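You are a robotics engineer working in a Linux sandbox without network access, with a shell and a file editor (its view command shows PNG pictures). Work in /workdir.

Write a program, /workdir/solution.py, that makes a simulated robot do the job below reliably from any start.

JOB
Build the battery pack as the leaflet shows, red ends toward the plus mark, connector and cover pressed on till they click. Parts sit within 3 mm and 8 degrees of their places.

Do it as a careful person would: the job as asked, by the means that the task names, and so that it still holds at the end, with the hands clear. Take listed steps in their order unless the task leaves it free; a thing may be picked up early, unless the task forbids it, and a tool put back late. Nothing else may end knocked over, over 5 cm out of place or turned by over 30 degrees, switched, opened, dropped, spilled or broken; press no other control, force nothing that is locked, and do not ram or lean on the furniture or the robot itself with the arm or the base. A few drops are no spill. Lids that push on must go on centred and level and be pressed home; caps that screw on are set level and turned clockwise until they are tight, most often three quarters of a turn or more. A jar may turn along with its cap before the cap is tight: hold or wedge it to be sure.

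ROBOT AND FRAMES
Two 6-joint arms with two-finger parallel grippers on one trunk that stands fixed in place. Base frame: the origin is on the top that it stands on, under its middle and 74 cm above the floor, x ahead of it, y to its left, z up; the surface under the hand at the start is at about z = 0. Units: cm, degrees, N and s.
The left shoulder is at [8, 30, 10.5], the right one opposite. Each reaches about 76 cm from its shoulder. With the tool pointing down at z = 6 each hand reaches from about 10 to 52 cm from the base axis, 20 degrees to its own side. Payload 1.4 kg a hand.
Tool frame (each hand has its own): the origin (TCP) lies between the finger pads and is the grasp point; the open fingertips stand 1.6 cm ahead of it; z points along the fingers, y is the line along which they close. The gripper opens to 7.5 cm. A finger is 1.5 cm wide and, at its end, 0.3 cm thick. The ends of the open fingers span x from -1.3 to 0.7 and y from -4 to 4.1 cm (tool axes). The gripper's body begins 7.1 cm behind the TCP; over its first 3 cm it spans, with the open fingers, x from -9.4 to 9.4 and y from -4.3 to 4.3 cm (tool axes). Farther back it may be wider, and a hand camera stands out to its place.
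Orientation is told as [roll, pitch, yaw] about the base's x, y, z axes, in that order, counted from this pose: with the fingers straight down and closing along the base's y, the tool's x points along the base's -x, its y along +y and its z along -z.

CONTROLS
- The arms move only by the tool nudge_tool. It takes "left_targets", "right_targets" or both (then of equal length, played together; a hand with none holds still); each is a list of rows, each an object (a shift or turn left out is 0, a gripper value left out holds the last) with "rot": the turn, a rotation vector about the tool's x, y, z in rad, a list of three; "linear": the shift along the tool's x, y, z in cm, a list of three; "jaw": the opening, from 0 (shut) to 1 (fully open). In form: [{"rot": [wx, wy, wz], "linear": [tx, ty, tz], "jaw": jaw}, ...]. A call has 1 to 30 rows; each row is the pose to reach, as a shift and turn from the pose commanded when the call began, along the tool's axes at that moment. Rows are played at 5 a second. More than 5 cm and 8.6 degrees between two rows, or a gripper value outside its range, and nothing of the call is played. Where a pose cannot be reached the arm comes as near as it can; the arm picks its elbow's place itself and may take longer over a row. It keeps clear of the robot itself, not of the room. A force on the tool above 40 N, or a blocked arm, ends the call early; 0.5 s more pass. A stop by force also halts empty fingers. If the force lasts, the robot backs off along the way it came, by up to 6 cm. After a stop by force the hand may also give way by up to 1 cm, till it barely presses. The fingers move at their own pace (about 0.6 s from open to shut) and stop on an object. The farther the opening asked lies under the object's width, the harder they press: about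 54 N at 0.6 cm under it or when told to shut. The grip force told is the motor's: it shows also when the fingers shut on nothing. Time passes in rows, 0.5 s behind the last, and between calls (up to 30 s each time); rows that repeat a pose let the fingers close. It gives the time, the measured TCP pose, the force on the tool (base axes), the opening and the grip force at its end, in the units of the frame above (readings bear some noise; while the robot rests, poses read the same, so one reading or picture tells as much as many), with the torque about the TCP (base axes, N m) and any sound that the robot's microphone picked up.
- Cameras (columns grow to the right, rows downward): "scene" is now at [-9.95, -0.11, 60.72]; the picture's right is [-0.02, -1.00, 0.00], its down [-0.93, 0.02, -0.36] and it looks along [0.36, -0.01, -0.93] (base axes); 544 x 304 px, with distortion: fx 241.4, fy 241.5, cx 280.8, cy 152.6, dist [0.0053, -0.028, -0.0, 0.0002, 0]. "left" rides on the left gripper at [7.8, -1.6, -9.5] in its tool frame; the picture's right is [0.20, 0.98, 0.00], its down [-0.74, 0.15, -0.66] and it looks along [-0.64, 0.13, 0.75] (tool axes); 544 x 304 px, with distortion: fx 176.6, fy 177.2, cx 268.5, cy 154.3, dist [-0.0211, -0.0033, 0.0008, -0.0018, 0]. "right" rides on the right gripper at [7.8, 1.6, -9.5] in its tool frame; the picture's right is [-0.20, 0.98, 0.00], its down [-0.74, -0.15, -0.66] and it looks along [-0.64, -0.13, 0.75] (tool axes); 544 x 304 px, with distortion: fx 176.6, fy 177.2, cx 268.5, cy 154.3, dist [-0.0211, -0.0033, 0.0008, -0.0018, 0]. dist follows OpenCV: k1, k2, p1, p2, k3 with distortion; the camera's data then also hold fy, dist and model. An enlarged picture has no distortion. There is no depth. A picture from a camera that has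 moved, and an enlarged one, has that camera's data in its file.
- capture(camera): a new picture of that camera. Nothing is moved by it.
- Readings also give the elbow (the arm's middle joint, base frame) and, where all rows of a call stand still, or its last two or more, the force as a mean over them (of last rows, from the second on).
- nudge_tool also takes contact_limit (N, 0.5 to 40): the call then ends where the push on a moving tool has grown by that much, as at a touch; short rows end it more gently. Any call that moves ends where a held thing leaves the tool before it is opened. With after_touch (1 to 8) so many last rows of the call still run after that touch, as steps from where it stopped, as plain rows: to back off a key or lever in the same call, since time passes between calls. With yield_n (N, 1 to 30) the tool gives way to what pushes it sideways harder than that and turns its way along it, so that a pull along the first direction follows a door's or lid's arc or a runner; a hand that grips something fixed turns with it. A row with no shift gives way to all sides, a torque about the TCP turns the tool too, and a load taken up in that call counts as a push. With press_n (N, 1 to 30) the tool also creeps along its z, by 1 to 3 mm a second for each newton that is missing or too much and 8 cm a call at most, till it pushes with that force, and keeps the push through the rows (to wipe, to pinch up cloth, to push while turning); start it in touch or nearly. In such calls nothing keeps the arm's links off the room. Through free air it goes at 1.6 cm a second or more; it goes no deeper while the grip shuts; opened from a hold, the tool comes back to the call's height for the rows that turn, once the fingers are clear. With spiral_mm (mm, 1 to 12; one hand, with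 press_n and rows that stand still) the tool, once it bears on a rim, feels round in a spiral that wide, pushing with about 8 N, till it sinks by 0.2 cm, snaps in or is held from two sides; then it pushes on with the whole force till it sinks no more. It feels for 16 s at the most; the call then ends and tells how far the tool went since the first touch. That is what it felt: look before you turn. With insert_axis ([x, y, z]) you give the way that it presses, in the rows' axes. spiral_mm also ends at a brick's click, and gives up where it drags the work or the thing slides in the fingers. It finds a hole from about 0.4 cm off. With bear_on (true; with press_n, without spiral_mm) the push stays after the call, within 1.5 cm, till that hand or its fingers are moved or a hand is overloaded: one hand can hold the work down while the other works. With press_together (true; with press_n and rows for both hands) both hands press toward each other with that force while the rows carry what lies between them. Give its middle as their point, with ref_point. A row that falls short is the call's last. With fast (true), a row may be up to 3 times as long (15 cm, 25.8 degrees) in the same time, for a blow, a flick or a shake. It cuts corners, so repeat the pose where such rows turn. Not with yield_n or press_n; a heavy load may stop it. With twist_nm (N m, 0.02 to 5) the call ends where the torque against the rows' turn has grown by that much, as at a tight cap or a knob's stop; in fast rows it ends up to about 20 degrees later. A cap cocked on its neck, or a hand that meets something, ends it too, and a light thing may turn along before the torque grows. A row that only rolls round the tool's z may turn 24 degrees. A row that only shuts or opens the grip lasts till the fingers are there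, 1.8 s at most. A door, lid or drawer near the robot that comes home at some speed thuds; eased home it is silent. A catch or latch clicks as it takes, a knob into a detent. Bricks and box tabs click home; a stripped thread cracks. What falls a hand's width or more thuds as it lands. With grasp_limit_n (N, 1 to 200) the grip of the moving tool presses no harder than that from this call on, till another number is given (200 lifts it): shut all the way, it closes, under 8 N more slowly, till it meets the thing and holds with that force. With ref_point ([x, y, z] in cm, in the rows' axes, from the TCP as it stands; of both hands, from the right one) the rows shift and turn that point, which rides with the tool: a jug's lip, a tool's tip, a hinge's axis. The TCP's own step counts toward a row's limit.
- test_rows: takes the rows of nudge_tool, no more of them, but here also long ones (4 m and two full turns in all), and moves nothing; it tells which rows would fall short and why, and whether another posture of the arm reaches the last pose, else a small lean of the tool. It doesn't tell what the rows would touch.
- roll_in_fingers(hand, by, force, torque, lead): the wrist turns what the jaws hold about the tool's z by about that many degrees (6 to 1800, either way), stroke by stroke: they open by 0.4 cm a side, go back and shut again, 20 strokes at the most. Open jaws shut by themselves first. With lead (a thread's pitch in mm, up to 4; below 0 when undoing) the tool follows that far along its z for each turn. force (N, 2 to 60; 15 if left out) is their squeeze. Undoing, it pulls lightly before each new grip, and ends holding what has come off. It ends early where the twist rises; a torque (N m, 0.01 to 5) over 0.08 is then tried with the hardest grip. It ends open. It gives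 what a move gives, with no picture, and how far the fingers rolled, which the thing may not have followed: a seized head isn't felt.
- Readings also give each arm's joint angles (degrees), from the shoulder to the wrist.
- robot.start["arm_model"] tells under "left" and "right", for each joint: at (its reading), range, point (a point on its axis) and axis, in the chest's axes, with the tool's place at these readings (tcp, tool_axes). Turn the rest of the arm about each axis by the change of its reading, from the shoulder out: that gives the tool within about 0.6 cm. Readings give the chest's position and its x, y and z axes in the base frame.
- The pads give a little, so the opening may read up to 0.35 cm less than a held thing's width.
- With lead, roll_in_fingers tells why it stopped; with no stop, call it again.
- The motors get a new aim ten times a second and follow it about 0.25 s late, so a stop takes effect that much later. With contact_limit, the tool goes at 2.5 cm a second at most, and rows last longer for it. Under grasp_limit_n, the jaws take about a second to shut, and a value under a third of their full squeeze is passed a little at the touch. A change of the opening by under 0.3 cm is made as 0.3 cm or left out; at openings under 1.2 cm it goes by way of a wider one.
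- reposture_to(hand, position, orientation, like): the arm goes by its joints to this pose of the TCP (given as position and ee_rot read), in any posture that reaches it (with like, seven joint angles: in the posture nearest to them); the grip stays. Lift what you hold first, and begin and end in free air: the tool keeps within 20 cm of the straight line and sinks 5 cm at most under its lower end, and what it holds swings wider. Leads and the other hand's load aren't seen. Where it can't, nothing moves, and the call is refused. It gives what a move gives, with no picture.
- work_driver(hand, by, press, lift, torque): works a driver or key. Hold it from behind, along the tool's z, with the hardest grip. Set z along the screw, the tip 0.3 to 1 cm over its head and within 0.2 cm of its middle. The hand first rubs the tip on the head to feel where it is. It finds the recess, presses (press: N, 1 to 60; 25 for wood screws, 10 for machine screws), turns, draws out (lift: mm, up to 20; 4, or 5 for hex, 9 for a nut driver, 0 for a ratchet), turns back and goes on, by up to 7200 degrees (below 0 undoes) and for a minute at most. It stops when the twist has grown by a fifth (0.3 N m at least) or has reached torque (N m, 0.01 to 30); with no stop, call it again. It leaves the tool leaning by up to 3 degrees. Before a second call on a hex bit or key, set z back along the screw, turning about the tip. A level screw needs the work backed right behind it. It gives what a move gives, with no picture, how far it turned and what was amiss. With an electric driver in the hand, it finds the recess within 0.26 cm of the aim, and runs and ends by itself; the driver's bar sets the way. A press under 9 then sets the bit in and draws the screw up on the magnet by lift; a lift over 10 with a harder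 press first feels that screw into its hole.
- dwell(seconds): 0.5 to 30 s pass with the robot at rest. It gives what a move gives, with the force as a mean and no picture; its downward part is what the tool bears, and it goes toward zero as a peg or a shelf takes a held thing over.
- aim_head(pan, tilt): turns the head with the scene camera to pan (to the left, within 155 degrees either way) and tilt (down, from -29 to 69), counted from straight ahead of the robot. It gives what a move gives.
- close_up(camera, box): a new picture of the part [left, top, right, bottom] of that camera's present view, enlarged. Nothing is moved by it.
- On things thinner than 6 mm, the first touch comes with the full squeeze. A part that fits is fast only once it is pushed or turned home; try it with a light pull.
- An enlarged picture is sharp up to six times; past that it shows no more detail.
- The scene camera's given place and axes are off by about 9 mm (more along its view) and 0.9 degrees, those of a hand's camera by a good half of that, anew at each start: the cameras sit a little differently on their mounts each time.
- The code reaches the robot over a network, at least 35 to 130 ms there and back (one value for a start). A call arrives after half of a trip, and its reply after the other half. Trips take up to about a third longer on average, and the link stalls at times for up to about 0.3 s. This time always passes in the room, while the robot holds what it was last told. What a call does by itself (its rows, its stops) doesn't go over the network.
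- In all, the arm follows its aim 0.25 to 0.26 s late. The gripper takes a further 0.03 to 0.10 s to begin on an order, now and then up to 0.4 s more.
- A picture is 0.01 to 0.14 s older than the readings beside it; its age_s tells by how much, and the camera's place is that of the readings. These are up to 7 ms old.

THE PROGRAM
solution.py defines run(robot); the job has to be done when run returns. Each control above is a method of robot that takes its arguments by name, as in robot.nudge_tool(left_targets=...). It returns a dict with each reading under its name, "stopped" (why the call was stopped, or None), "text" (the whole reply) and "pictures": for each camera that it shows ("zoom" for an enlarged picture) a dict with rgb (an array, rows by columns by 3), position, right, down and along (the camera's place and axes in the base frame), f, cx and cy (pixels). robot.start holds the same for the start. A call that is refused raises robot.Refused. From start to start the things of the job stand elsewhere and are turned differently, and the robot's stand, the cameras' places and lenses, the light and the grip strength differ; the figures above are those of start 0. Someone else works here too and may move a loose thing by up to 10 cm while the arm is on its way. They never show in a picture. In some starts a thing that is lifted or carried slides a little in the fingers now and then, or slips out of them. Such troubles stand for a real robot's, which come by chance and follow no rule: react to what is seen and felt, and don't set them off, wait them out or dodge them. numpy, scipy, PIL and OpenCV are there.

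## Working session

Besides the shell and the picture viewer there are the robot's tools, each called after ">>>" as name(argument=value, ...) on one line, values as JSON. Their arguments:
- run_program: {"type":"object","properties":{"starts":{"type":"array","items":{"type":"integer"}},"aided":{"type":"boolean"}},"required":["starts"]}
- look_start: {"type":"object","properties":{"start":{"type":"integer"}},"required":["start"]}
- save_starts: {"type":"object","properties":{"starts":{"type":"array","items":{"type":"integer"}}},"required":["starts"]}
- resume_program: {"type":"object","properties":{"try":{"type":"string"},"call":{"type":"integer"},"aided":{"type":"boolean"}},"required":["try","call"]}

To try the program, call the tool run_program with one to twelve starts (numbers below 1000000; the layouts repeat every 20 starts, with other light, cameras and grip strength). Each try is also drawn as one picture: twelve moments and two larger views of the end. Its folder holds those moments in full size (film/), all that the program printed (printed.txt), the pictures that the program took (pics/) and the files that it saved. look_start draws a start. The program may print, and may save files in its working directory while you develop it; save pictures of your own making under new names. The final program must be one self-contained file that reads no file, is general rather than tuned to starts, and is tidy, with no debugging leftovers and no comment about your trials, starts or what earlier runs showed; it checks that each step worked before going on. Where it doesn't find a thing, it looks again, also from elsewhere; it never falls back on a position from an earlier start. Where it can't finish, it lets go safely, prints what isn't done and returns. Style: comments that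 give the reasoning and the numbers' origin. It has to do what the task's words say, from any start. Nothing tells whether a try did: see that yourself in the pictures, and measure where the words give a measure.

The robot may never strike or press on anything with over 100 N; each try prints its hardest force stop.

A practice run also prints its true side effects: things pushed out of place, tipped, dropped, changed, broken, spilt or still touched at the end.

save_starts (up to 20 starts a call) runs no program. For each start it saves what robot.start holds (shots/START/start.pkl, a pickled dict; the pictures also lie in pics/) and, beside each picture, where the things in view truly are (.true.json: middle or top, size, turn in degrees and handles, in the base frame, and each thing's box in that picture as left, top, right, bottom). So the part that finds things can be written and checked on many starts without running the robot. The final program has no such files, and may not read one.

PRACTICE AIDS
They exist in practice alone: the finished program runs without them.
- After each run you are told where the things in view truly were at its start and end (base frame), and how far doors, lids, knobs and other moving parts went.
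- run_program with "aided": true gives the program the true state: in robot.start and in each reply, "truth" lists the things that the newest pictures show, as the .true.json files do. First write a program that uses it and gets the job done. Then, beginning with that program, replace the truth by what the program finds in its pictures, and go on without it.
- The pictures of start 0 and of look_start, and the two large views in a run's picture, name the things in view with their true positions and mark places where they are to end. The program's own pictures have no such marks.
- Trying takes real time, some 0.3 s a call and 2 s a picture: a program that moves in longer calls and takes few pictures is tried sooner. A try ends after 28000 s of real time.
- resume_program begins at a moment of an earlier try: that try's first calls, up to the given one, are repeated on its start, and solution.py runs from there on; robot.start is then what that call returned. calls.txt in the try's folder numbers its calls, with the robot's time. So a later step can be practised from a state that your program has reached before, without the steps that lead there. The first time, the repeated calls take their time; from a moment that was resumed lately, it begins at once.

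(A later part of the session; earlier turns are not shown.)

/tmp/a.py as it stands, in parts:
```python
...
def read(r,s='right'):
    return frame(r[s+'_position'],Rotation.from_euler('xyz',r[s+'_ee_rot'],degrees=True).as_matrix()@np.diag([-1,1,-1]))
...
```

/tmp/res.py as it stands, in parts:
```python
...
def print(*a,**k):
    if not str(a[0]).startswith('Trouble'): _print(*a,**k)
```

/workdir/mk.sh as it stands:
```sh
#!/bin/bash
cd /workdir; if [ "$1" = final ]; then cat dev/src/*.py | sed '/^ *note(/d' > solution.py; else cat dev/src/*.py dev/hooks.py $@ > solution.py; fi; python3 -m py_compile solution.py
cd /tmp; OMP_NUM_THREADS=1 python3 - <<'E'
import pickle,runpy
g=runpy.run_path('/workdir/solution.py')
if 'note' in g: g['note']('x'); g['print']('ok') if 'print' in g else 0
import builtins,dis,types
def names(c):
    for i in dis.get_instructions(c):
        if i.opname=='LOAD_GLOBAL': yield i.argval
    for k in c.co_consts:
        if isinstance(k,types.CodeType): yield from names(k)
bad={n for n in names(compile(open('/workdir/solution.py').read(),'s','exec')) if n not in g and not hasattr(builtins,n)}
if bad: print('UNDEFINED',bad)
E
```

```bash
cd /workdir && cat dev/src/20_vision.py dev/src/25_search.py
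```

```text
# ------------------------------------------------------------------- fitting to pictures

def camera_pose(picture):
    """The pose of a camera in the base frame, as the robot reads it."""
    axes = np.array([picture[k] for k in ("right", "down", "along")]).T
    return frame(picture["position"], Rotation.from_matrix(axes).as_matrix())


def chroma(colour):
    """Red-green and yellow-blue content, whatever the brightness."""
    r, g, b = np.moveaxis(colour, -1, 0)
    return np.stack([r - g, (r + g) / 2 - b], -1) / ((r + g + b)[..., None] / 3 + .08)


def contrast(step):
    """A colour step with its brightness counted down: shadows change that the most."""
    return step - .5 * step.mean(-1, keepdims=True)


def table_colour(picture):
    """The table fills most of any wide picture, so the commonest bright colour is its own."""
    pixels = picture["rgb"][::3, ::3].reshape(-1, 3).astype(float)
    pixels = pixels[pixels.sum(1) > np.percentile(pixels.sum(1), 40)]
    colour, tints = np.median(pixels, 0), chroma(pixels / 255)
    for width in (.15, .08, .04, .04):
        colour = np.median(pixels[norm(tints - chroma(colour / 255), axis=1) < width], 0)
    return colour


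def lens(picture):
    return np.array([[picture["f"], 0, picture["cx"]], [0, picture["f"], picture["cy"]], [0, 0, 1]])


def stitched(tiles):
    """Enlarged pictures joined into one. Each has its own exposure, so each is made as
    bright as those before it where they overlap."""
    f = max(tile["f"] for tile in tiles)
    corners = np.array([inv(lens(tile)) @ (u, v, 1) for tile in tiles
                        for u, v in ((0, 0), np.subtract(tile["rgb"].shape[1::-1], 1))])[:, :2] * f
    cx, cy = -corners.min(0)
    size = tuple(np.ptp(corners, axis=0).astype(int) + 1)
    joined = {"f": f, "cx": cx, "cy": cy, "rgb": np.zeros((*size[::-1], 3), np.float32)}
    for tile in tiles:
        warp, rgb = (lens(joined) @ inv(lens(tile)))[:2], tile["rgb"].astype(np.float32)
        inside = cv2.warpAffine(np.ones(rgb.shape[:2]), warp, size, flags=cv2.INTER_NEAREST) > 0
        new = cv2.warpAffine(rgb, warp, size, flags=cv2.INTER_CUBIC, borderMode=cv2.BORDER_REPLICATE)
        new, old = new[inside], joined["rgb"][inside]
        fair = (np.maximum(new, old).max(1) < 250) & (np.minimum(new, old).max(1) > 10)
        joined["rgb"][inside] = new * (old[fair].sum() + 1) / (new[fair].sum() + 1)
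    return joined


class View:
    """One picture without distortion, its colours divided by the table's."""

    def __init__(self, picture, white, pose):
        self.f, self.centre = picture["f"], np.array([picture["cx"], picture["cy"]])
        self.image = (picture["rgb"] / white).astype(np.float32)
        self.size = np.array(self.image.shape[1::-1])
        self.pose = pose

    @property
    def eye(self):
        return self.pose[:3, 3]

    def rays(self, pixels):
        local = np.concatenate([(pixels - self.centre) / self.f, np.ones_like(pixels[..., :1])], -1)
        return unit(local) @ self.pose[:3, :3].T

    def project(self, points):
        local = carry(inv(self.pose), points)
        return self.f * local[..., :2] / np.maximum(local[..., 2:], 1e-3) + self.centre

    def shows(self, pixels, margin=2):
        return ((pixels > margin) & (pixels < self.size - 1 - margin)).all(-1)

    def sample(self, pixels, blur=.7):
        image = cv2.GaussianBlur(self.image, (0, 0), blur)
        pixels = pixels.astype(np.float32)
        return cv2.remap(image, pixels[..., 0], pixels[..., 1], cv2.INTER_LINEAR,
                         borderMode=cv2.BORDER_REPLICATE)


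def cast_all(things, eye, rays):
    """Distance and colour at which rays first meet any of the (shape, pose) pairs."""
    depth, colour = np.full(len(rays), np.inf), np.ones((len(rays), 3))
    for shape, pose in things:
        d, c, normal = shape.cast(pose, eye, rays)
        colour[d < depth] = lit(c, normal)[d < depth]
        depth = np.minimum(depth, d)
    return depth, colour


def outline(shape, pose, view, others, spacing):
    """Points on the edges that the view should show.

    Gives the points, the edge's normal in the picture, the colours expected before and
    behind the edge along that normal, and whether it is a crease between two seen faces.
    """
    eye = view.eye
    ends, normals = carry(pose, shape.edges[:, :2]), shape.edges[:, 2:] @ pose[:3, :3].T
    facing = np.einsum("eki,ei->ek", normals, unit(eye - ends.mean(1)))
    order = np.argsort(-facing, axis=1)
    normals = np.take_along_axis(normals, order[..., None], 1)
    crease = facing.min(1) > 0
    smooth = shape.edge_plain | (np.sum(normals[:, 0] * normals[:, 1], 1) > .9)
    wanted = (facing.max(1) > 0) & ~(crease & smooth)
    along = ends[:, 1] - ends[:, 0]
    sight = ends.mean(1) - eye
    pixels = view.f * norm(np.cross(along, unit(sight)), axis=1) / norm(sight, axis=1)
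    count = np.where(wanted & (pixels > 1.5), np.clip(np.round(pixels / spacing), 1, 200), 0)
    count = count.astype(int)
    e = np.repeat(np.arange(len(count)), count)
    share = (np.arange(len(e)) - np.repeat(np.cumsum(count) - count, count) + .5) / count[e]
    points = ends[e, 0] + along[e] * share[:, None]
    seen = view.shows(view.project(points))
    e, points = e[seen], points[seen]
    front, back, along, crease = normals[e, 0], normals[e, 1], unit(along[e]), crease[e]
    # 'out' leads across the line of sight, away from the face that is turned to the camera.
    out = unit(np.cross(points - eye, along))
    out *= np.sign(np.sum(out * (back - front * np.sum(front * back, 1)[:, None]), 1))[:, None]
    bulge = np.where(crease[:, None], unit(front + back), out)
    points = points + shape.edge_radius[e, None] * (bulge - front - back)
    distance = norm(points - eye, axis=1)
    rays = unit(points + out * (distance / view.f * .7)[:, None] - eye)
    depth, behind = cast_all(others, eye, rays)
    own_depth, *own = shape.cast(pose, eye, rays, skip=shape.owner[e])
    behind = np.where((own_depth < depth)[:, None], lit(*own, rays, behind), behind)
    shown = np.where(shape.edge_print[e, None], pose[:3, 2], front)     # a print has no sides
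    before = lit(shape.edge_colour[e], shown, rays, behind)
    behind[crease] = lit(shape.edge_colour[e], back, rays, behind)[crease]
    seen = np.minimum(depth, own_depth) > distance * (1 - 3 / view.f) - .02
    seen &= norm(behind - before, axis=1) > .12 * norm(behind + before, axis=1) / 2
    tangent = unit(view.project(points + .01 * along) - view.project(points))
    normal = tangent[:, ::-1] * (1, -1)
    side = np.sum(normal * (view.project(points + .01 * out) - view.project(points)), 1)
    return [a[seen] for a in (points, normal * np.sign(side)[:, None], before, behind, crease)]


def edge_candidates(view, pixels, normal, before, behind, reach):
    """Places along each normal (in pixels) where the picture has the expected colour step,
    each with a score from 0 to 1."""
    step = max(1., reach / 14)
    offsets = step * np.arange(-np.ceil(reach / step) - 3, np.ceil(reach / step) + 3.5)
    line = pixels[:, None] + normal[:, None] * offsets[:, None]
    aside = normal[:, None, ::-1] * (1.5, -1.5)
    strips = view.sample(np.vstack([line - aside, line, line + aside]), .7 * step)
    profile = strips.reshape(3, *line.shape[:2], 3).mean(0)
    rise = contrast(profile[:, 2:] - profile[:, :-2])
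    strength = norm(rise, axis=2)
    low, mid, high = strength[:, 1:-3], strength[:, 2:-2], strength[:, 3:-1]
    place = offsets[3:-3] + step * .5 * (low - high) / np.minimum(low - 2 * mid + high, -1e-6)
    agree = np.einsum("nki,ni->nk", unit(rise[:, 2:-2]), unit(contrast(behind - before)))
    # Under 0.012 a step is grain; from 0.05 on (a tenth of the case's grey) it is sure.
    score = ((mid >= low) & (mid > high)) * np.clip((mid - .012) / .04, 0, 1)
    score *= np.clip(agree, 0, 1) ** 3 * view.shows(line[:, 3:-3], 1)
    for side, colour in ((profile[:, 1:-5], before), (profile[:, 5:-1], behind)):
        expected = chroma(colour)[:, None]
        score *= np.exp(-.5 * (norm(chroma(side) - expected, axis=2)
                               / (.25 + .3 * norm(expected, axis=2))) ** 2)
    best = np.argsort(-score, axis=1)[:, :6]
    return np.take_along_axis(place, best, 1), np.take_along_axis(score, best, 1)


class Fit:
    """The pose of a shape in some views, found from a guess that may be off by `spread`.

    spread holds three shifts and three turns, in and about the pivot pose. `quality` is the
    share of the expected edges that were found.
    Blur and glare swell an outline, which would make a thin part seem much nearer; so that
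    swelling is a seventh unknown.
    """

    def __init__(self, shape, guess, views, others, spread, pivot=None, reaches=(10, 4, 2.5)):
        self.pivot = frame(guess[:3, 3]) if pivot is None else pivot
        self.spread = np.append(spread, .02)
        self.step, self.pose = np.zeros(7), guess
        for stage, reach in enumerate(reaches):
            found = [self.measure(shape, view, others, reach) for view in views]
            found = [f for f in found if f]
            if not found:
                self.quality = 0.
                return
            lever, place, score = (np.vstack(column) for column in zip(*found))
            self.solve(lever, place, score, reach, search=stage == 0 and reach > 5)
            self.pose = displaced(self.step[:6], self.pivot) @ guess

    def measure(self, shape, view, others, reach):
        """For each edge point: its pixels per unit of step, and its candidates."""
        points, normal, before, behind, crease = outline(shape, self.pose, view, others, 4 + reach / 5)
        if len(points) < 4:
            return None
        pixels = view.project(points)
        pivot = self.pivot @ frame(self.step[:3])
        lever = [np.sum((view.project(carry(displaced(1e-3 * axis, pivot), points)) - pixels)
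                        * normal, 1) * 1e3 for axis in np.eye(6)]
        lever.append(~crease * view.f / norm(points - view.eye, axis=1))
        pixels = pixels + normal * (lever[6] * self.step[6])[:, None]
        return np.array(lever).T, *edge_candidates(view, pixels, normal, before, behind, reach)

    def solve(self, lever, place, score, reach, search):
        """Pulls the edges to their candidates, ever more narrowly."""
        prior = np.diag(1 / self.spread ** 2)
        # Neighbouring points share their errors, so many of them count for little more.
        worth = min(1., 150 / len(lever))

        def pull(step, width):
            miss = place - (lever @ step)[:, None]
            weight = score * np.exp(-.5 * (miss / width) ** 2)
            return miss, weight, weight.sum(1)

        def merit(step, width):
            total = self.step + step
            return worth * np.log(.1 + pull(step, width)[2]).sum() - .5 * total @ prior @ total

        def settle(step, widths):
            for width in widths:
                miss, weight, total = pull(step, width)
                trust = worth * total / (total + .1) / max(width / 2, .4) ** 2
                stiffness = lever.T @ (lever * trust[:, None]) + prior
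                aim = (weight * miss).sum(1) / (total + 1e-9)
                step = step + np.linalg.solve(
                    stiffness, lever.T @ (trust * aim) - prior @ (self.step + step))
            return step

        last = max(.7, reach / 8)
        starts = [(np.zeros(7), reach / 2)]
        if search:      # a likely wrong neighbour is ruled out by trying many starting poses
            trials = np.random.default_rng(0).normal(size=(400, 7)) * self.spread
            ranked = sorted(trials, key=lambda trial: -merit(trial, reach / 5))
            starts += [(trial, reach / 4) for trial in ranked[:8]]
        results = [settle(step, np.geomspace(width, last, 10)) for step, width in starts]
        step = max(results, key=lambda result: merit(result, last))
        self.step = self.step + step
        self.quality = np.mean(pull(step, max(last, 1.))[2] > .15)



# ------------------------------------------------------------------- searching pictures

TABLE_GRID = np.moveaxis(np.mgrid[-30:16, -40:41, :1][..., 0], 0, -1).astype(float)


def ramp(value, nought, one):
    return np.clip((value - nought) / (one - nought), 0, 1)


class Search:
    """Finds things in a view by their colours, wherever they rest on the supports."""

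    def __init__(self, view, supports):
        self.view, self.supports, self.maps = view, supports, {}
        self.open = (view.image.max(2) > 0).astype(np.float32)
        image = cv2.GaussianBlur(view.image, (0, 0), .7)
        self.tint = chroma(image)
        # The light falls off in shadows and toward the picture's rim, so brightness is taken
        # from the table and the mats nearby. In blue they are alike and white stands out most.
        small = cv2.resize(image, None, fx=1 / 8, fy=1 / 8, interpolation=cv2.INTER_AREA)
        ground = np.min([norm(chroma(small) - chroma(np.array(c)), axis=2) for c in (TABLE, PINK)], 0)
        bare = ((ground < .06) & (small[..., 2] > .55)).astype(np.float32)
        sums = [cv2.GaussianBlur(a, (0, 0), view.f / 100) + 1e-3 for a in (bare * small[..., 2], bare)]
        self.bright = image[..., 2] / cv2.resize(sums[0] / sums[1], tuple(view.size))

    def hide(self, things):
        """Leaves out the parts of the picture that known things cover."""
        for shape, pose in things:
            for solid in shape.bulk:
                pixels = self.view.project(carry(pose, solid.corners))
                if np.abs(pixels).max() < 1e4:      # all of it is in front of the camera
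                    cv2.fillConvexPoly(self.open, cv2.convexHull(np.round(pixels).astype(np.int32)), 0)

    def likeness(self, colour):
        """From 0 to 1 for each pixel. Thin things mix with their ground, so half the
        colour's strength is enough where the hue is right."""
        if colour not in self.maps:
            wanted = chroma(np.array(colour, np.float32))
            if norm(wanted) > .2:
                share = self.tint @ wanted / (wanted @ wanted)
                aside = self.tint @ (wanted[::-1] * (1, -1)) / (wanted @ wanted)
                alike = ramp(share, .25, .55) * np.exp(-(aside / np.maximum(share, .25) / .35) ** 2)
            else:
                shade = (.62, .48) if colour[1] < .5 else (1.08, 1.18)
                alike = ramp(norm(self.tint - wanted, axis=2), .3, .15) * ramp(self.bright, *shade)
            self.maps[colour] = alike.astype(np.float32)
        return self.maps[colour]

    def match(self, colour, points):
        """How like the colour the points look, and whether they can be seen at all."""
        pixels = self.view.project(points).astype(np.float32)
        return [cv2.remap(image, pixels, None, cv2.INTER_LINEAR)
                for image in (self.likeness(colour), self.open)]

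    def score(self, shape, key, poses, thinning=1):
        """For each pose: the area that has its expected colour, less what fails to and
        what spills over the outline; and the same as a share of the whole."""
        points, normals, colours, area = shape.skin
        normals = normals[::thinning] @ poses[:, :3, :3].transpose(0, 2, 1)
        points, colours = carry(poses, points[::thinning]), colours[::thinning]
        facing = np.einsum("nki,ni->nk", normals, unit(self.view.eye - poses[:, :3, 3]))
        right = whole = 1e-6
        for colour in set(map(tuple, colours)) - {STEEL, DARK, OCHRE}:      # mirrors and fine lines
            own = (colours == colour).all(1)
            weight = np.maximum(facing[:, own], 0) * area * thinning
            if colour == WHITE:         # it shows grey but on upward faces
                weight *= normals[:, own, 2] > .7
            alike, seen = self.match(colour, points[:, own])
            right = right + (weight * seen * alike).sum(1)
            whole = whole + (weight * (.3 + .7 * seen)).sum(1)
        # Of two points over each other beside the thing, one lies outside its outline.
        steps = [s for s in itertools.product(np.linspace(-1, 1, 5), repeat=2) if 1 in np.abs(s)]
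        middle, half = (shape.low + shape.high) / 2, shape.size / 2 + (.45, .45, 0)
        rings = [middle + np.insert(steps, 2, level, 1) * half for level in (-1, 1)]
        spill = np.minimum(*[np.multiply(*self.match(key, carry(poses, ring))) for ring in rings])
        share = right / whole - .7 * spill.mean(1)
        return whole * (share - .35), share

    def climb(self, shape, key, pose, second=None):
        """The best pose near a rough one, by random steps that take after the best ones.
        With a search of a second view, its height and tilt are sought, too."""
        def judged(poses, thinning=1):
            return np.mean([s.score(shape, key, poses, thinning) for s in (self, second) if s], 0)

        random, length = np.random.default_rng(0), shape.size[0]
        free = np.eye(6) if second else np.eye(6)[[0, 1, 5]]
        spread = .2 + length / 8, .2 + min(shape.size[1:]) / 8, .5, 20, 60 / length, 60 / length
        scatter = np.diag(free @ spread) ** 2
        for thinning in (3,) * 7 + (1,) * 3:
            steps = random.multivariate_normal(np.zeros(len(free)), scatter, 16 * len(free))
            merit = judged(pose @ moved(HERE, steps @ free), thinning)[0]
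            best = steps[np.argsort(-merit)[:len(steps) // 6]]
            pose = pose @ moved(HERE, best.mean(0) @ free)
            scatter = .3 * scatter + .7 * best.T @ best / len(best)
        return *np.ravel(judged(pose[None])), pose

    def find(self, shape, key, region):
        """Upright poses and their shares, the best first. key is the colour that gives the
        thing away; region tells which places are worth a look."""
        random, eye = np.random.default_rng(0), self.view.eye
        pixels = random.permutation(np.argwhere(self.likeness(key) * self.open > .5))[:40000]
        rays = self.view.rays(pixels[:, ::-1].astype(float))
        rays = rays[rays[:, 2] < -.15]
        ground = eye + rays * cast_all(self.supports, eye, rays)[0][:, None]
        worth = region(ground)
        rays, ground = rays[worth], ground[worth]
        if not len(rays):
            return []
        # Each square centimetre that shows the colour gets the same number of guesses.
        _, square, count = np.unique(np.round(ground[:, :2]), axis=0, return_inverse=True,
                                     return_counts=True)
        pick = random.choice(len(rays), int(np.clip(150 * len(count), 3000, 20000)),
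                             p=1 / count[square.ravel()] / len(count))
        rays, ground = rays[pick], ground[pick]
        # A guess puts a point of the thing's top on a pixel's ray, at any turn.
        points, normals, colours, _ = shape.skin
        marks = points[(colours == key).all(1) & (normals[:, 2] > .5)]
        marks = marks[random.integers(len(marks), size=len(pick))]
        height = ground[:, 2] + marks[:, 2] - shape.low[2]
        poses = (frame(eye + rays * ((height - eye[2]) / rays[:, 2])[:, None])
                 @ turn(random.uniform(0, 360, (len(pick), 1)) * Z) @ frame(-marks))
        # It rests on what lies under its middle, which the ray may have passed over.
        under = np.max([np.where(s.clearance(p, poses[:, :3, 3] * (1, 1, 0)) < .01, 2 * p[2, 3], 0)
                        for s, p in self.supports], 0)
        poses = shifted(poses, rays * ((under - ground[:, 2]) / rays[:, 2])[:, None])
        merit = np.concatenate([self.score(shape, key, batch, 7)[1]
                                for batch in np.array_split(poses, len(poses) // 3000 + 1)])
        enough, found, best = max(.15, merit.max() / 2), [], []
        while merit.max() >= enough and len(found) < 24:
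            pose = poses[merit.argmax()]
            same = norm(poses[:, :3, 3] - pose[:3, 3], axis=1) < shape.size[0] / 3
            merit[same & (poses[:, :3, 0] @ pose[:3, 0] > .7)] = -1
            found.append(self.climb(shape, key, pose))
        for _, share, pose in sorted(found, key=lambda f: -f[0]):
            if share > .3 and all(shape.clearance(other, carry(pose, points[::10])).mean() > .5
                                  for other, _ in best):
                best.append((pose, share))
        return sorted(best, key=lambda b: -b[1])

    def patches(self, mask, height, bridged):
        """Outlines of the large areas in a mask, as they would lie at a height."""
        mask = (mask * self.open).astype(np.uint8)
        bridged = int(bridged * self.view.f / norm(self.view.eye))
        for operation, size in ((cv2.MORPH_OPEN, 5), (cv2.MORPH_CLOSE, bridged)):
            mask = cv2.morphologyEx(mask, operation, np.ones((size, size)))
        for contour in cv2.findContours(mask, cv2.RETR_EXTERNAL, cv2.CHAIN_APPROX_NONE)[0]:
            rays = self.view.rays(contour[:, 0].astype(float))
            yield (self.view.eye + rays * (height - self.view.eye[2]) / rays[:, 2:])[:, :2]

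    def clearings(self, points):
        """How far each point of a 1 cm grid on the table lies from all that isn't bare table."""
        bare = (norm(self.tint, axis=2) < .07) & (self.bright > .75) & (self.bright < 1.12)
        bare = cv2.erode(cv2.medianBlur((bare * self.open).astype(np.uint8), 3), np.ones((7, 7)))
        seen = cv2.remap(bare, self.view.project(points).astype(np.float32), None, cv2.INTER_NEAREST)
        return cv2.distanceTransform(np.pad(seen, 1), cv2.DIST_L2, 5)[1:-1, 1:-1]

    def pads(self):
        """The pink mats that parts lie on, as boxes half a centimetre high."""
        for points in self.patches(self.likeness(PINK) > .6, .4, 3):
            middle, size, yaw = cv2.minAreaRect(points.astype(np.float32))
            if min(size) > 2 and max(size) > 8:
                yield Shape([centred((*size, .5), PINK)]), frame((*middle, .25)) @ turn(yaw * Z)

    def leaflets(self):
        """Keep-out wedges for the white boards that stand behind the work. They are at least
        42 cm wide and 26 high and lean back by 30 degrees or more; their white begins 0.7 cm
        off the foot. Paper is bluer than the table next to it by 0.04 to 0.09."""
        tint = cv2.GaussianBlur(self.tint, (0, 0), 1.5)
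        behind = self.view.project(TABLE_GRID[TABLE_GRID[:, 0, 0] > 0]).astype(np.float32)
        table = cv2.remap(tint, behind, None, cv2.INTER_NEAREST)
        tint -= np.median(table[norm(table, axis=2) < .08], 0)
        paper = (np.abs(tint[..., 0]) < .1) & (tint[..., 1] < -.028) & (self.bright > .85)
        for points in self.patches(paper, 0, 1):
            foot = np.percentile(points[:, 0], 2) - .7
            if foot > JIG.high[0] and np.ptp(points[:, 0]) > 20:
                sides = points[points[:, 0] < foot + 12, 1]
                margin = 6 + max(42 - np.ptp(sides), 0)     # the rest may lie to either side
                corners = [(foot + x, y, z) for y in (sides.min() - margin, sides.max() + margin)
                           for x, z in ((0, 0), (12, 26), (30, 26), (30, 0))]
                yield Shape([Solid(corners, WHITE)]), HERE
```

```bash
cd /workdir && cat dev/src/30_arm.py; cat dev/hooks.py; cat dev/drop.py; sed -n 320,382p runs/053_start3000/notes.txt | cut -c1-150 | grep -v "locate cover"
```

```text
# -------------------------------------------------------------------------------- arms

JOINTS = [0, 1, 3, 4, 5, 6]         # the third of the seven readings belongs to no joint
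FULL_GAP, WIDE = 7.5, 7.2
# Joints 2 to 5 with the hand pointing down, 12 cm up and 24 or 15 cm from the arm's base.
DRAWN_IN = np.array([[2.6, 103, 74.3, 90], [-17.2, 120.3, 76.9, 90]])
PARKED = np.r_[-65, DRAWN_IN[0], 0]         # swung outward, clear of the head's view


def skew(vectors):
    return np.cross(np.eye(3), vectors[..., None, :])


class Linkage:
    """An arm's joints as the robot reads them. Works on whole stacks of poses."""

    def __init__(self, start, side):
        model, chest = start["arm_model"][side], start["chest position"]
        self.at, self.range, self.points, axes = (
            np.array(model[key])[JOINTS] for key in ("at", "range", "point", "axis"))
        self.points, self.axes = self.points + chest, unit(axes)
        self.tool = frame(np.add(model["tcp"], chest),
                          Rotation.from_matrix(np.transpose(model["tool_axes"])).as_matrix())

    def forward(self, joints):
        """The tool's poses, and their shift and turn for a degree of each joint."""
        change = np.radians(joints - self.at)[..., None, None]
        cross = skew(self.axes)
        links = np.tile(np.eye(4), joints.shape + (1, 1))
        links[..., :3, :3] += np.sin(change) * cross + (1 - np.cos(change)) * (cross @ cross)
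        links[..., :3, 3] = self.points - (links[..., :3, :3] @ self.points[..., None])[..., 0]
        for i in range(1, 6):
            links[:, i] = links[:, i - 1] @ links[:, i]
        poses = links[:, 5] @ self.tool
        axes = (links[..., :3, :3] @ self.axes[..., None])[..., 0]
        points = (links[..., :3, :3] @ self.points[..., None])[..., 0] + links[..., :3, 3]
        shifts = np.radians(np.cross(axes, poses[:, None, :3, 3] - points))
        return poses, np.concatenate([shifts, axes], 2).transpose(0, 2, 1)

    def inverse(self, goals):
        """Joint angles for the goals, and the degrees left to the nearest joint's end
        (below 0 where a goal is out of reach)."""
        offset = goals[:, :2, 3] - self.points[0, :2]
        bearing = np.degrees(np.arctan2(offset[:, 1], offset[:, 0]))
        yaw = np.degrees(np.arctan2(-goals[:, 0, 1], goals[:, 1, 1]))
        joints = np.tile([0., 25, 85, 60, 90, 0], (len(goals), 1))
        sense = np.sign(self.axes[0, 2])        # the left arm is the right one's mirror image
        joints[:, 0], joints[:, 5] = sense * bearing, sense * ((bearing - yaw + 180) % 360 - 180)
        weight = np.array([1, 1, 1, .3, .3, .3])        # a degree counts as 3 mm
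        for _ in range(25):
            poses, jacobian = self.forward(joints)
            miss, jacobian = between(poses, goals) * weight, jacobian * weight[:, None]
            back = jacobian.transpose(0, 2, 1)
            step = np.linalg.solve(back @ jacobian + 1e-4 * np.eye(6), back @ miss[..., None])
            step = step[..., 0] / np.maximum(1, np.abs(step).max(1) / 15)
            joints = np.clip(joints + step, *self.range.T)
            if np.abs(step).max() < 1e-3:
                break
        room = np.minimum(joints - self.range[:, 0], self.range[:, 1] - joints).min(1)
        return joints, np.where(norm(miss, axis=1) < .02, room, -1)


class Arm:
    """One arm: where its hand truly is, and how to bring it somewhere."""

    # What the readings may be off by: the base's place, each joint's zero, the hand's seat
    # on the wrist, and the sag of the three lifting joints for 30 cm of reach.
    DOUBT = np.r_[1.5, 1.5, .2, 1.5, 1, 1.5, 3, 2.5, 2.5, .4, .4, .3, .7, .7, 1, .5, .5, .5]
    PLAY = np.array([.07, .07, .07, .15, .15, .15])         # left over by the gears' play

    def __init__(self, rig, side):
        self.rig, self.side = rig, side
        self.linkage = Linkage(rig.readings, side)
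        self.commanded = self.read
        self.mount = inv(self.read) @ camera_pose(rig.readings["pictures"][side])
        self.stiffness, self.evidence = np.diag(1 / self.DOUBT ** 2), np.zeros(len(self.DOUBT))
        self.last_joints, self.last_rest = self.joints, np.zeros(6)
        self.load = self.grip = None        # the held part, and its pose in the tool frame
        self.met_jig = False

    # -- readings

    def reading(self, name):
        return self.rig.readings[f"{self.side}_{name}"]

    @property
    def read(self):
        axes = Rotation.from_euler("xyz", self.reading("ee_rot"), degrees=True).as_matrix()
        return frame(self.reading("position"), axes @ np.diag([-1, 1, -1]))

    @property
    def joints(self):
        return np.array(self.reading("joint angles"))[JOINTS]

    @property
    def gap(self):
        return self.reading("finger_gap")

    def grips(self, width):
        """The pads give by up to 0.35 cm, and empty fingers shut to nothing."""
        return max(width - .4, .05) < self.gap < width + .25

    def unload(self):
        """Gives the held part, as lying where the hand has it now."""
        part, self.load = self.load, None
        part.pose = self.hand @ self.grip
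        return part

    # -- from readings to the truth and back

    def error_terms(self, joints):
        poses, jacobian = self.linkage.forward(joints)
        seat = np.zeros_like(jacobian)
        seat[:, :3, :3] = seat[:, 3:, 3:] = poses[:, :3, :3]
        reach = norm(poses[:, :2, 3] - self.linkage.points[0, :2], axis=1)[:, None, None]
        base = np.broadcast_to(np.eye(6, 3), (len(joints), 6, 3))
        return np.concatenate([base, jacobian, seat, jacobian[..., 1:4] * (reach / 30 - 1)], 2)

    def error(self, joints):
        """Shift and turn from the read to the true hand. What the fitted terms left
        unexplained at the last look still holds nearby."""
        near = np.exp(-.5 * np.sum(((joints - self.last_joints) / 15) ** 2, 1))
        fitted = np.linalg.solve(self.stiffness, self.evidence)
        return self.error_terms(joints) @ fitted + near[:, None] * self.last_rest

    def learn(self, true_hand):
        """Takes in where a look at the jig has shown the hand to be."""
        joints = self.joints[None]
        terms, seen = self.error_terms(joints)[0], between(self.read, inv(self.rig.base) @ true_hand)
        # A second look from the same posture tells nothing new about the terms.
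        if not self.evidence.any() or norm(joints - self.last_joints) > 6:
            self.stiffness += terms.T @ (terms / self.PLAY[:, None] ** 2)
            self.evidence += terms.T @ (seen / self.PLAY ** 2)
        self.last_joints = joints[0]
        self.last_rest = seen - terms @ np.linalg.solve(self.stiffness, self.evidence)

    def move_origin(self, by):
        """Takes in that the TCP lies elsewhere than thought, seen from the hand's camera."""
        self.mount = frame(-by) @ self.mount
        self.evidence += self.stiffness[:, 9:12] @ by       # the terms of the hand's seat

    @property
    def hand(self):
        return self.rig.base @ moved(self.read, self.error(self.joints[None])[0])

    @property
    def fingers(self):
        return fingers_shape(round(max(self.gap, 0), 2)), self.hand

    @property
    def tips(self):
        return carry(self.hand, hand_points(self.gap)[0])

    @property
    def limbs(self):
        """The arm's rough bulk, for what it hides from the head's camera."""
        wrist = carry(self.read, np.array([[-4.4, 0, -24], [-2, 0, -2]]))
        ends = [self.linkage.points[1], np.array(self.reading("elbow")), *wrist]
        return Shape([rod(a, b, 7) for a, b in zip(ends, ends[1:])]), self.rig.base

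    def look(self, points=None, zoom=1.):
        return self.rig.look(self.side, self.hand @ self.mount, points, zoom)

    def hands_at(self, joints):
        return self.rig.base @ moved(self.linkage.forward(joints)[0], self.error(joints))

    def solve(self, hands):
        """Readings, joint angles and room to the joints' ends with the hand at these poses."""
        readings = goals = inv(self.rig.base) @ hands
        joints, room = self.linkage.inverse(goals)
        for _ in range(2):
            readings = moved(goals, -self.error(joints))
            joints, room = self.linkage.inverse(readings)
        return readings, joints, room

    # -- moving

    def rows(self, poses, longest=(4.5, 8)):
        """Poses on straight lines from the commanded pose through the given ones."""
        rows = [self.commanded]
        for pose in poses:
            start, step = rows[-1], between(rows[-1], pose)
            count = int(np.ceil(max(norm(step[:3]) / longest[0], norm(step[3:]) / longest[1], 1)))
            rows += [moved(start, step * (i + 1) / count) for i in range(count)]
        return rows[1:]

    def targets(self, rows, gap=None):
        jaw = {} if gap is None else {"jaw": float(np.clip(gap / FULL_GAP, 0, 1))}
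        steps = between(np.eye(4), inv(self.commanded) @ np.array(rows))
        return {f"{self.side}_targets": [
            {"linear": step[:3].tolist(), "rot": np.radians(step[3:]).tolist(), **jaw}
            for step in steps]}

    def play(self, poses, gap=None, longest=(4.5, 8)):
        """Commands read poses; true if nothing stopped the arm short of the last one."""
        rows = self.rows(poses, longest)
        while rows:
            batch, rows = rows[:30], rows[30:]
            reply = self.rig.call("nudge_tool", **self.targets(batch, gap))
            stopped = reply["stopped"] or "as far as the arm can" in reply["text"]
            self.commanded = batch[-1]
            if stopped:
                self.relax()
            if self.load and gap is None and not self.grips(self.load.kind.span(inv(self.grip))):
                part = self.unload()
                raise Trouble(f"the {part.kind.name} has slipped out of the fingers", part)
            if stopped:
                return False
        return True

    def relax(self):
        """Commands the pose that is read. That takes the force off whatever the hand bears
        on; and after a press or a stop it is the only way to know the command again."""
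        self.commanded = self.read
        try:
            self.rig.call("reposture_to", hand=self.side, position=self.reading("position"),
                          orientation=self.reading("ee_rot"), like=self.reading("joint angles"))
        except self.rig.robot.Refused:
            pass

    def set_gap(self, gap):
        """A stop by force halts the fingers as well, so then they are told again."""
        for _ in range(3):
            if self.play([self.commanded] * 2, gap):
                return

    def shift(self, by, **options):
        """A straight move from the commanded pose."""
        return self.play([shifted(self.commanded, by @ self.rig.base[:3, :3])], **options)

    def trim(self, hand, tolerance=.05):
        """Brings the hand exactly to a pose nearby.

        A joint sticks up to 0.5 degrees short of its aim and then jumps, so the aim is
        moved on by most of what is missing till the readings agree.
        """
        goal = self.solve(hand[None])[0][0]
        lead = between(goal, self.commanded)
        for attempt in range(7):
            miss = between(self.read, goal)
            if norm(miss[:2]) < tolerance and abs(miss[2]) < .18 and norm(miss[3:]) < .45:
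                break
            lead = np.clip(lead + .7 * miss, -.6, .6) if attempt or norm(miss[:3]) < .6 else 0 * miss
            if not self.play([moved(goal, lead)] * 2, longest=(.8, 4)):
                raise Trouble("the hand was stopped short of its place")
        note("   trimmed", between(self.read, goal)) if norm(between(self.read, goal)[:3]) > .25 else 0
        if norm(between(self.read, goal)[:3]) > .7:
            self.relax()
            raise Trouble("something holds the hand off its place")


class Rig:
    """The robot: its calls, its newest readings and its cameras."""

    def __init__(self, robot):
        self.robot, self.readings = robot, dict(robot.start)
        self.cameras = robot.start["pictures"]
        self.tints = {name: table_colour(picture) for name, picture in self.cameras.items()}
        self.base, self.latched = HERE, False
        # A picture that shows too little can leave the sums without a solution: a ValueError.
        self.mishaps = Trouble, robot.Refused, ValueError
        self.arms = [Arm(self, side) for side in ("left", "right")]

    def partner(self, arm):
        return self.arms[1 - self.arms.index(arm)]

    def call(self, name, **arguments):
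        reply = getattr(self.robot, name)(**arguments)
        self.readings.update(reply)
        # A catch snaps as it takes and pops as it lets go.
        for sound in re.findall("snap|click|pop", "".join(re.findall("heard:.*", reply["text"]))):
            self.latched = sound != "pop"
        return reply

    def look(self, camera, pose=None, points=None, zoom=1.):
        """A view from the camera at this pose, enlarged round the points (or all over)."""
        wide = self.cameras[camera]
        size = np.array(wide["rgb"].shape[1::-1], float)
        low, high, extent = np.zeros(2), size, size / zoom
        boxes = [[*low, *high]] if points is None and zoom > 1 else []
        if points is not None:
            local = carry(inv(pose), points)
            flat = np.clip(local[:, :2] / np.maximum(local[:, 2:], .1), -1.8, 1.8)
            flat *= 1 + wide["dist"][0] * np.sum(flat ** 2, 1, keepdims=True)
            pixels = np.clip(wide["f"] * flat + (wide["cx"], wide["cy"]), 0, size)
            low, high = pixels.min(0), pixels.max(0)
        # As few tiles as cover it, overlapping by a twentieth.
        count = np.ceil(np.maximum((high - low) / extent - .05, .01) / .95 - 1e-6).astype(int)
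        places = [(a + b) / 2 + (np.arange(n) - (n - 1) / 2) * .95 * e - e / 2
                  for a, b, n, e in zip(low, high, count, extent)]
        for corner in itertools.product(*places):
            corner = np.clip(corner, 0, size - extent)
            boxes.append([*corner, *(corner + extent)])
        tiles = [self.call("close_up", camera=camera, box=list(map(float, box)))["pictures"]["zoom"]
                 for box in boxes]
        picture = stitched(tiles)
        pixels = picture["rgb"][::5, ::5].reshape(-1, 3) / self.tints[camera]
        bare = pixels[(norm(chroma(pixels), axis=1) < .06) & (pixels[:, 1] > .7), 1]
        level = np.percentile(bare, 65) if len(bare) > len(pixels) / 20 else 1.2
        return View(picture, self.tints[camera] * level,
                    self.base @ camera_pose(tiles[0]) if pose is None else pose)


# ======== dev hooks
import pickle, sys, time, traceback
np.set_printoptions(precision=2, suppress=True, linewidth=200)
_LOG=open('notes.txt','w'); _FITS=[]; _N=[0]; _T0=time.time(); _CALLS=[]
def note(*a): print('[%d]'%_N[0],*a,file=_LOG,flush=True)
def _name(shape):
    for k in (BOARD,CELL,CONNECTOR,COVER,*PLATES.values()):
        if k.shape is shape: return k.name
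        if k.forms[-1].shape is shape: return 'lying '+k.name
    return 'jig' if shape is JIG or shape is BED else 'fingers'
def _tag(shape): return _name(shape) if _name(shape)!='fingers' else shape.solids
_call=Rig.call
def _c(self,name,**k):
    r=_call(self,name,**k); _N[0]+=1
    _CALLS.append((name,k,{**{a:b for a,b in r.items() if a!='pictures'},'est':[(_name(a.load.kind.shape),a.hand,a.grip) for a in getattr(self,'arms',[]) if a.load],'base':self.base[:3,3]}))
    if name not in('close_up','test_rows'):
        odd=[l for l in r['text'].split('\n') if not re.match(r'(stops so far|clock|left_|right_|chest|head pan|(left|right) joints allow)',l)]
        if odd: note('   !',name,' | '.join(odd)[:420])
    return r
Rig.call=_c
_vi=View.__init__
def _v(self,*a): _vi(self,*a); self.n=_N[0]
View.__init__=_v
_sv0=Fit.solve
def _s(self,lever,*a,**k):
    self.count=len(lever);_sv0(self,lever,*a,**k)
Fit.solve=_s;Fit.count=0
_init=Fit.__init__; _VIEWS={}
def _i(self,shape,guess,views,others,spread,*a,**k):
    _init(self,shape,guess,views,others,spread,*a,**k)
    for v in views[::-1]:
      if not hasattr(v,'saved'):
        v.saved=1; cv2.imwrite('v%03d.png'%v.n,np.clip(v.image[...,::-1]*160,0,255).astype(np.uint8))
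    _FITS.append(dict(more=[(w.n,w.f,w.centre,w.pose.copy()) for w in views[1:]],n=v.n,f=v.f,c=v.centre,view=v.pose.copy(),shape=_tag(shape),guess=guess,pose=self.pose,spread=spread,a=a,k=k,q=self.quality,
        others=[(_tag(s),p) for s,p in others],by=sys._getframe(1).f_code.co_name))
    if (self.spread[0]>.07 or _FITS[-1]['by']!='fitted') and _FITS[-1]['by'] not in('<genexpr>','fit_loose','sight_load'): note('   fit%d %s %s q%.2f n%d'%(len(_FITS)-1,_FITS[-1]['by'],_name(shape),self.quality,self.count),self.step)
Fit.__init__=_i
def _wrap(cls,name,after=None):
    f=getattr(cls,name)
    def g(self,*a,**k):
        if not after: note(name,*[getattr(x,'side',None) or x.kind.name for x in a if isinstance(x,(Arm,Part))],'t=%d'%(time.time()-_T0))
        r=f(self,*a,**k)
        if after: after(self,r,*a)
        return r
    setattr(cls,name,g)
for _n in('meet_jig','pick','place','comb','set_down','retrieve','hand_over'): _wrap(Job,_n)
_wrap(Job,'survey',lambda s,r,*a:note('survey base',s.rig.base[:3,3],len(s.pads),len(s.leaflets),[(p.kind.name,*p.pose[:2,3].round(1).tolist()) for p in s.loose]))
_wrap(Job,'plan',lambda s,r,*a:note('plan',r[0].side,r[1].kind.name,r[1].pose[:3,3],'grasp',r[2][:3,3],r[2][:3,2],'seat' if r[3] else 'detour seat',r[4][:3,3]))
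_wrap(Arm,'set_gap',lambda s,r,g,*a:note('   gap',round(g,2),'->',s.gap,s.reading('grasp_force')))
_KINDS={k.name:k for k in (BOARD,CELL,CONNECTOR,COVER,*PLATES.values())}; _SEATS=[s for st in STEPS for s in st]; _STATES={}; _RESUME=None
_ARM=('met_jig','commanded','mount','stiffness','evidence','last_joints','last_rest')
_plan=Job.plan
def _p(self,*a,**k):
    if not any(a.load for a in self.rig.arms):
        import copy
        _STATES[_N[0]]=copy.deepcopy(dict(arms=[{k:getattr(a,k) for k in _ARM} for a in self.rig.arms],base=self.rig.base,readings={k:v for k,v in self.rig.readings.items() if k!='pictures'},
          loose=[(p.kind.name,p.pose) for p in self.loose],built=[(p.kind.name,p.pose) for p in self.built],open=[_SEATS.index(s) for s in self.open],
          pads=[(s.solids[0].corners,p) for s,p in self.pads],leaflets=[(s.solids[0].corners,p) for s,p in self.leaflets],busy=self.busy and self.busy.side,head_mount=self.head_mount,clearings=self.clearings))
    return _plan(self,*a,**k)
Job.plan=_p
_jinit=Job.__init__
def _ji(self,robot):
    if not _RESUME:
        _STATES['start']=robot.start;return _jinit(self,robot)
    S=pickle.load(open('/workdir/runs/%s/states.pkl'%_RESUME[0],'rb'));s=S[_RESUME[1]];_STATES['start']=S['start'];_N[0]=_RESUME[1];_CALLS.extend([('x',{},{})]*_N[0])
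    class R:
        start=S['start']
        def __getattr__(_,n): return getattr(robot,n)
    _jinit(self,R());r=self.rig;r.readings.update(s['readings']);r.base=s['base']
    for a,d in zip(r.arms,s['arms']): a.__dict__.update({'met_jig':True,**d})
    self.loose,self.built=([Part(_KINDS[n],p) for n,p in s[k]] for k in('loose','built'));self.open=[_SEATS[i] for i in s['open']]
    self.pads=[(Shape([Solid(c,PINK)]),p) for c,p in s['pads']];self.leaflets=[(Shape([Solid(c,WHITE)]),p) for c,p in s['leaflets']]
    self.head_mount=s['head_mount'];self.clearings=s.get('clearings');self.busy={a.side:a for a in r.arms}.get(s['busy'])
Job.__init__=_ji
_survey=Job.survey
def _sv(self):
    if _RESUME and not hasattr(self,'resumed'): self.resumed=True;return
    _survey(self)
Job.survey=_sv
_ALWAYS_FEEL=False
_ls=Job.looks_seated
def _l(self,arm,part,hand):
    r=_ls(self,arm,part,hand)
    return r and not (_ALWAYS_FEEL and not part.kind.catch)
Job.looks_seated=_l
_run=run
def run(robot):
    try: _run(robot)
    except Exception as e:
        note(traceback.format_exc()); print(repr(e))
    finally:
        note('end t=%d'%(time.time()-_T0)); pickle.dump(_CALLS,open('calls.pkl','wb')); pickle.dump(_STATES,open('states.pkl','wb')); pickle.dump([{**d,'shape':d['shape'] if isinstance(d['shape'],str) else [(s.corners,s.colour,s.radius) for s in d['shape']],'others':[(s if isinstance(s,str) else [(x.corners,x.colour,x.radius) for x in s],p) for s,p in d['others']]} for d in _FITS],open('fits.pkl','wb'))
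# induced drops: my own hand opens at a chosen phase, once for a seat
TROUBLES=45
_DROP=dict(done=set(),phase=None,n=0,last=0,trouble=0); _PHASES=globals().get('_PHASES',('lift','mid','mid','end','trim','trim'))
_REPEAT=globals().get('_REPEAT',1)
_WHICH=globals().get('_WHICH',None)
_pl=Job.plan
def _pp(self,*a,**k):
    r=_pl(self,*a,**k); D=_DROP; D['job']=self
    if 'rng' not in D: D['rng']=np.random.default_rng(int(abs(self.rig.base[0,3])*1e4)+globals().get('_SEED',0))
    key=(len(self.open),sum(k[0]==len(self.open) for k in D['done'])%_REPEAT); D['phase']=None
    if key not in D['done'] and (not _WHICH or any(w in r[1].kind.name for w in _WHICH)) and (r[1].kind is not CELL or D['rng'].random()<.6 or D['done'].add(key)):
        D['phase']=D['rng'].choice(_PHASES); D['key']=key
    return r
Job.plan=_pp
_c2=Rig.call
def _cc(self,name,**k):
    D=_DROP
    if name=='nudge_tool' and D['phase']:
        arm=[a for a in self.arms if a.load and a.side+'_targets' in k]
        names=[f.name for f in traceback.extract_stack()]
        rows=k[arm[0].side+'_targets'] if arm else None
        at=None
        if arm and 'jaw' not in rows[0]:
            if D['phase']=='lift' and 'rise' in names: at=min(1,len(rows)-1)
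            if D['phase']=='mid' and 'swing' in names: at=int(D['rng'].integers(len(rows)))
            if D['phase']=='end' and 'swing' in names and len(rows)<30: at=len(rows)-1
            if D['phase']=='trim' and 'trim' in names: at=len(rows)-1
        if at is not None:
            note('DROP',arm[0].load.kind.name,D['phase'],at,len(rows)); D['done'].add(D['key']); D['phase']=None; D['trouble']=D['fh']=0
            rows=rows[:min(at+1,28)]; rows[-1]={**rows[-1],'jaw':min(1,(arm[0].gap+1.2)/7.5)}; rows+=[rows[-1]]*2
            r=_c2(self,name,**{**k,arm[0].side+'_targets':rows[-30:]}); r=dict(r); r['stopped']='dropped'; return r
    return _c2(self,name,**k)
Rig.call=_cc
_fh=Job.retrieve
def _rt(self):
    D=_DROP
    if len(self.open)!=D['last']: D['last']=len(self.open);D['trouble']=0
    D['trouble']+=1
    if D['trouble']>4: raise RuntimeError('stuck')
    _fh(self)
Job.retrieve=_rt
_frh=Job.free_hands
def _f2(self):
    D=_DROP; D['fh']=D.get('fh',0)+1 if D.get('fhk')==len(self.open) else 0; D['fhk']=len(self.open)
    if D['fh']>12: raise RuntimeError('stuck2')
    _frh(self)
Job.free_hands=_f2
_print=print
def print(*a,**k):
    if not str(a[0]).startswith('Trouble'): _print(*a,**k)
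[485] left [ 0.02 -0.07  0.61 -0.63 -0.34  0.15] 0 0
[487]    fit323 fitted jig q1.00 n77 [-0.02 -0.    0.04  0.05  0.02 -0.06  0.  ]
[487]    load q0.80 [ 0.26 -0.   -0.01 -0.   -0.04  0.  ] 
[487]    miss [0.1  0.29 0.39]
[494] left [ 0.02  0.09  0.55 -0.23 -0.25 -0.29] -0.14 0
[495]    gap 6.69 -> 6.72 0.1
[499]    fit327 fitted jig q0.95 n169 [-0.05  0.09 -0.04  0.05 -0.04 -0.17  0.  ]
[499]    fit329 looks_seated cover q0.66 n373 [-0.74  0.04  0.63 -0.01  0.36  0.15 -0.01]
[499] seated cover [0.04 0.74 0.63 0.36 0.01 0.15] 0.66
[501]    fit330 fitted jig q1.00 n112 [-0.02 -0.    0.01  0.01  0.02  0.    0.  ]
[507]    felt 0.51
[514]    fit332 fitted jig q0.36 n160 [-0.34 -0.07  0.08 -0.09  0.2  -0.82  0.  ]
[514]    fit333 fitted jig q0.34 n160 [-0.38 -0.15  0.05  0.02 -0.15 -0.82  0.01]
[520]    fit335 fitted jig q0.97 n137 [ 0.21  0.19 -0.09  0.19 -0.1   0.22  0.01]
[520]    located []
[520] TROUBLE the cover doesn't sit in its seat
[522] retrieve t=792
[528]    fit354 fitted jig q0.36 n159 [-0.5  -0.1   0.09 -0.23  0.42  0.3   0.01]
[528]    fit355 fitted jig q0.06 n159 [-0.62 -0.12  0.09 -0.12 -0.7   0.25  0.  ]
[534]    fit357 fitted jig q0.96 n136 [ 0.29  0.16 -0.09  0.15 -0.23 -0.03  0.01]
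[534]    located [(0.34, True, 0.3, 1.6, 3.9), (0.33, True, 0.3, 1.6, 3.9), (0.15, True, 0.2, 1.5, 3.7), (0.13, True, 0.2, 1.1, 3.7)]
[534]    fetch left 1.2 [-0.3   0.    1.35] [ 0.  0. -1.] -1.2 [0.29 1.63 3.95] [-0.02  0.02  1.  ]
[539]    gap 0 -> 0.0 39.5
[540]    gap 7.2 -> 7.15 0.1
[540] TROUBLE the fingers didn't close on the cover
[542] retrieve t=817
[548]    fit376 fitted jig q0.32 n163 [-0.32 -0.2   0.19  0.75 -0.08 -0.72  0.03]
[548]    fit377 fitted jig q0.07 n166 [-0.48  0.08  0.51  1.11 -0.33 -0.2   0.02]
[548] TROUBLE the jig isn't to be made out
```

```bash
cd /workdir && cat res.sh && python3 - <<'E'
import glob,re,numpy as np
rows=[]
for f in sorted(glob.glob('runs/0[45]*_start*/notes.txt')):
    if int(f[5:8])<44: continue
    L=open(f).read().split('\n'); on=False
    for l in L:
        if 'place ' in l and ' t=' in l: on='cover' in l
        if on and '] left [' in l:
            v=[float(x) for x in re.search(r'left \[(.*?)\]',l).group(1).split()]
            rows.append((f[5:-10],v))
z=np.array([v[2] for _,v in rows]); print(len(z),np.percentile(z,[0,5,25,50,75,95,100]).round(2))
print([(n,v[:3]) for n,v in rows if v[2]>.38])
E
```

```text
#!/bin/bash
cd /workdir; d=$1; echo "_RESUME=('$d',$2)" > /tmp/res.py; [ -n "$3" ] && cat $3 >> /tmp/res.py; ./mk.sh /tmp/res.py; echo $d
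78 [-0.02  0.09  0.17  0.22  0.27  0.4   0.63]
[('050_start1014', [0.1, 0.1, 0.43]), ('051_start2012', [0.03, -0.09, 0.39]), ('051_start2016', [-0.05, -0.11, 0.39]), ('053_start3000', [0.15, -0.09, 0.63]), ('053_start3000', [0.02, -0.07, 0.61]), ('053_start3000', [0.02, 0.09, 0.55])]
```

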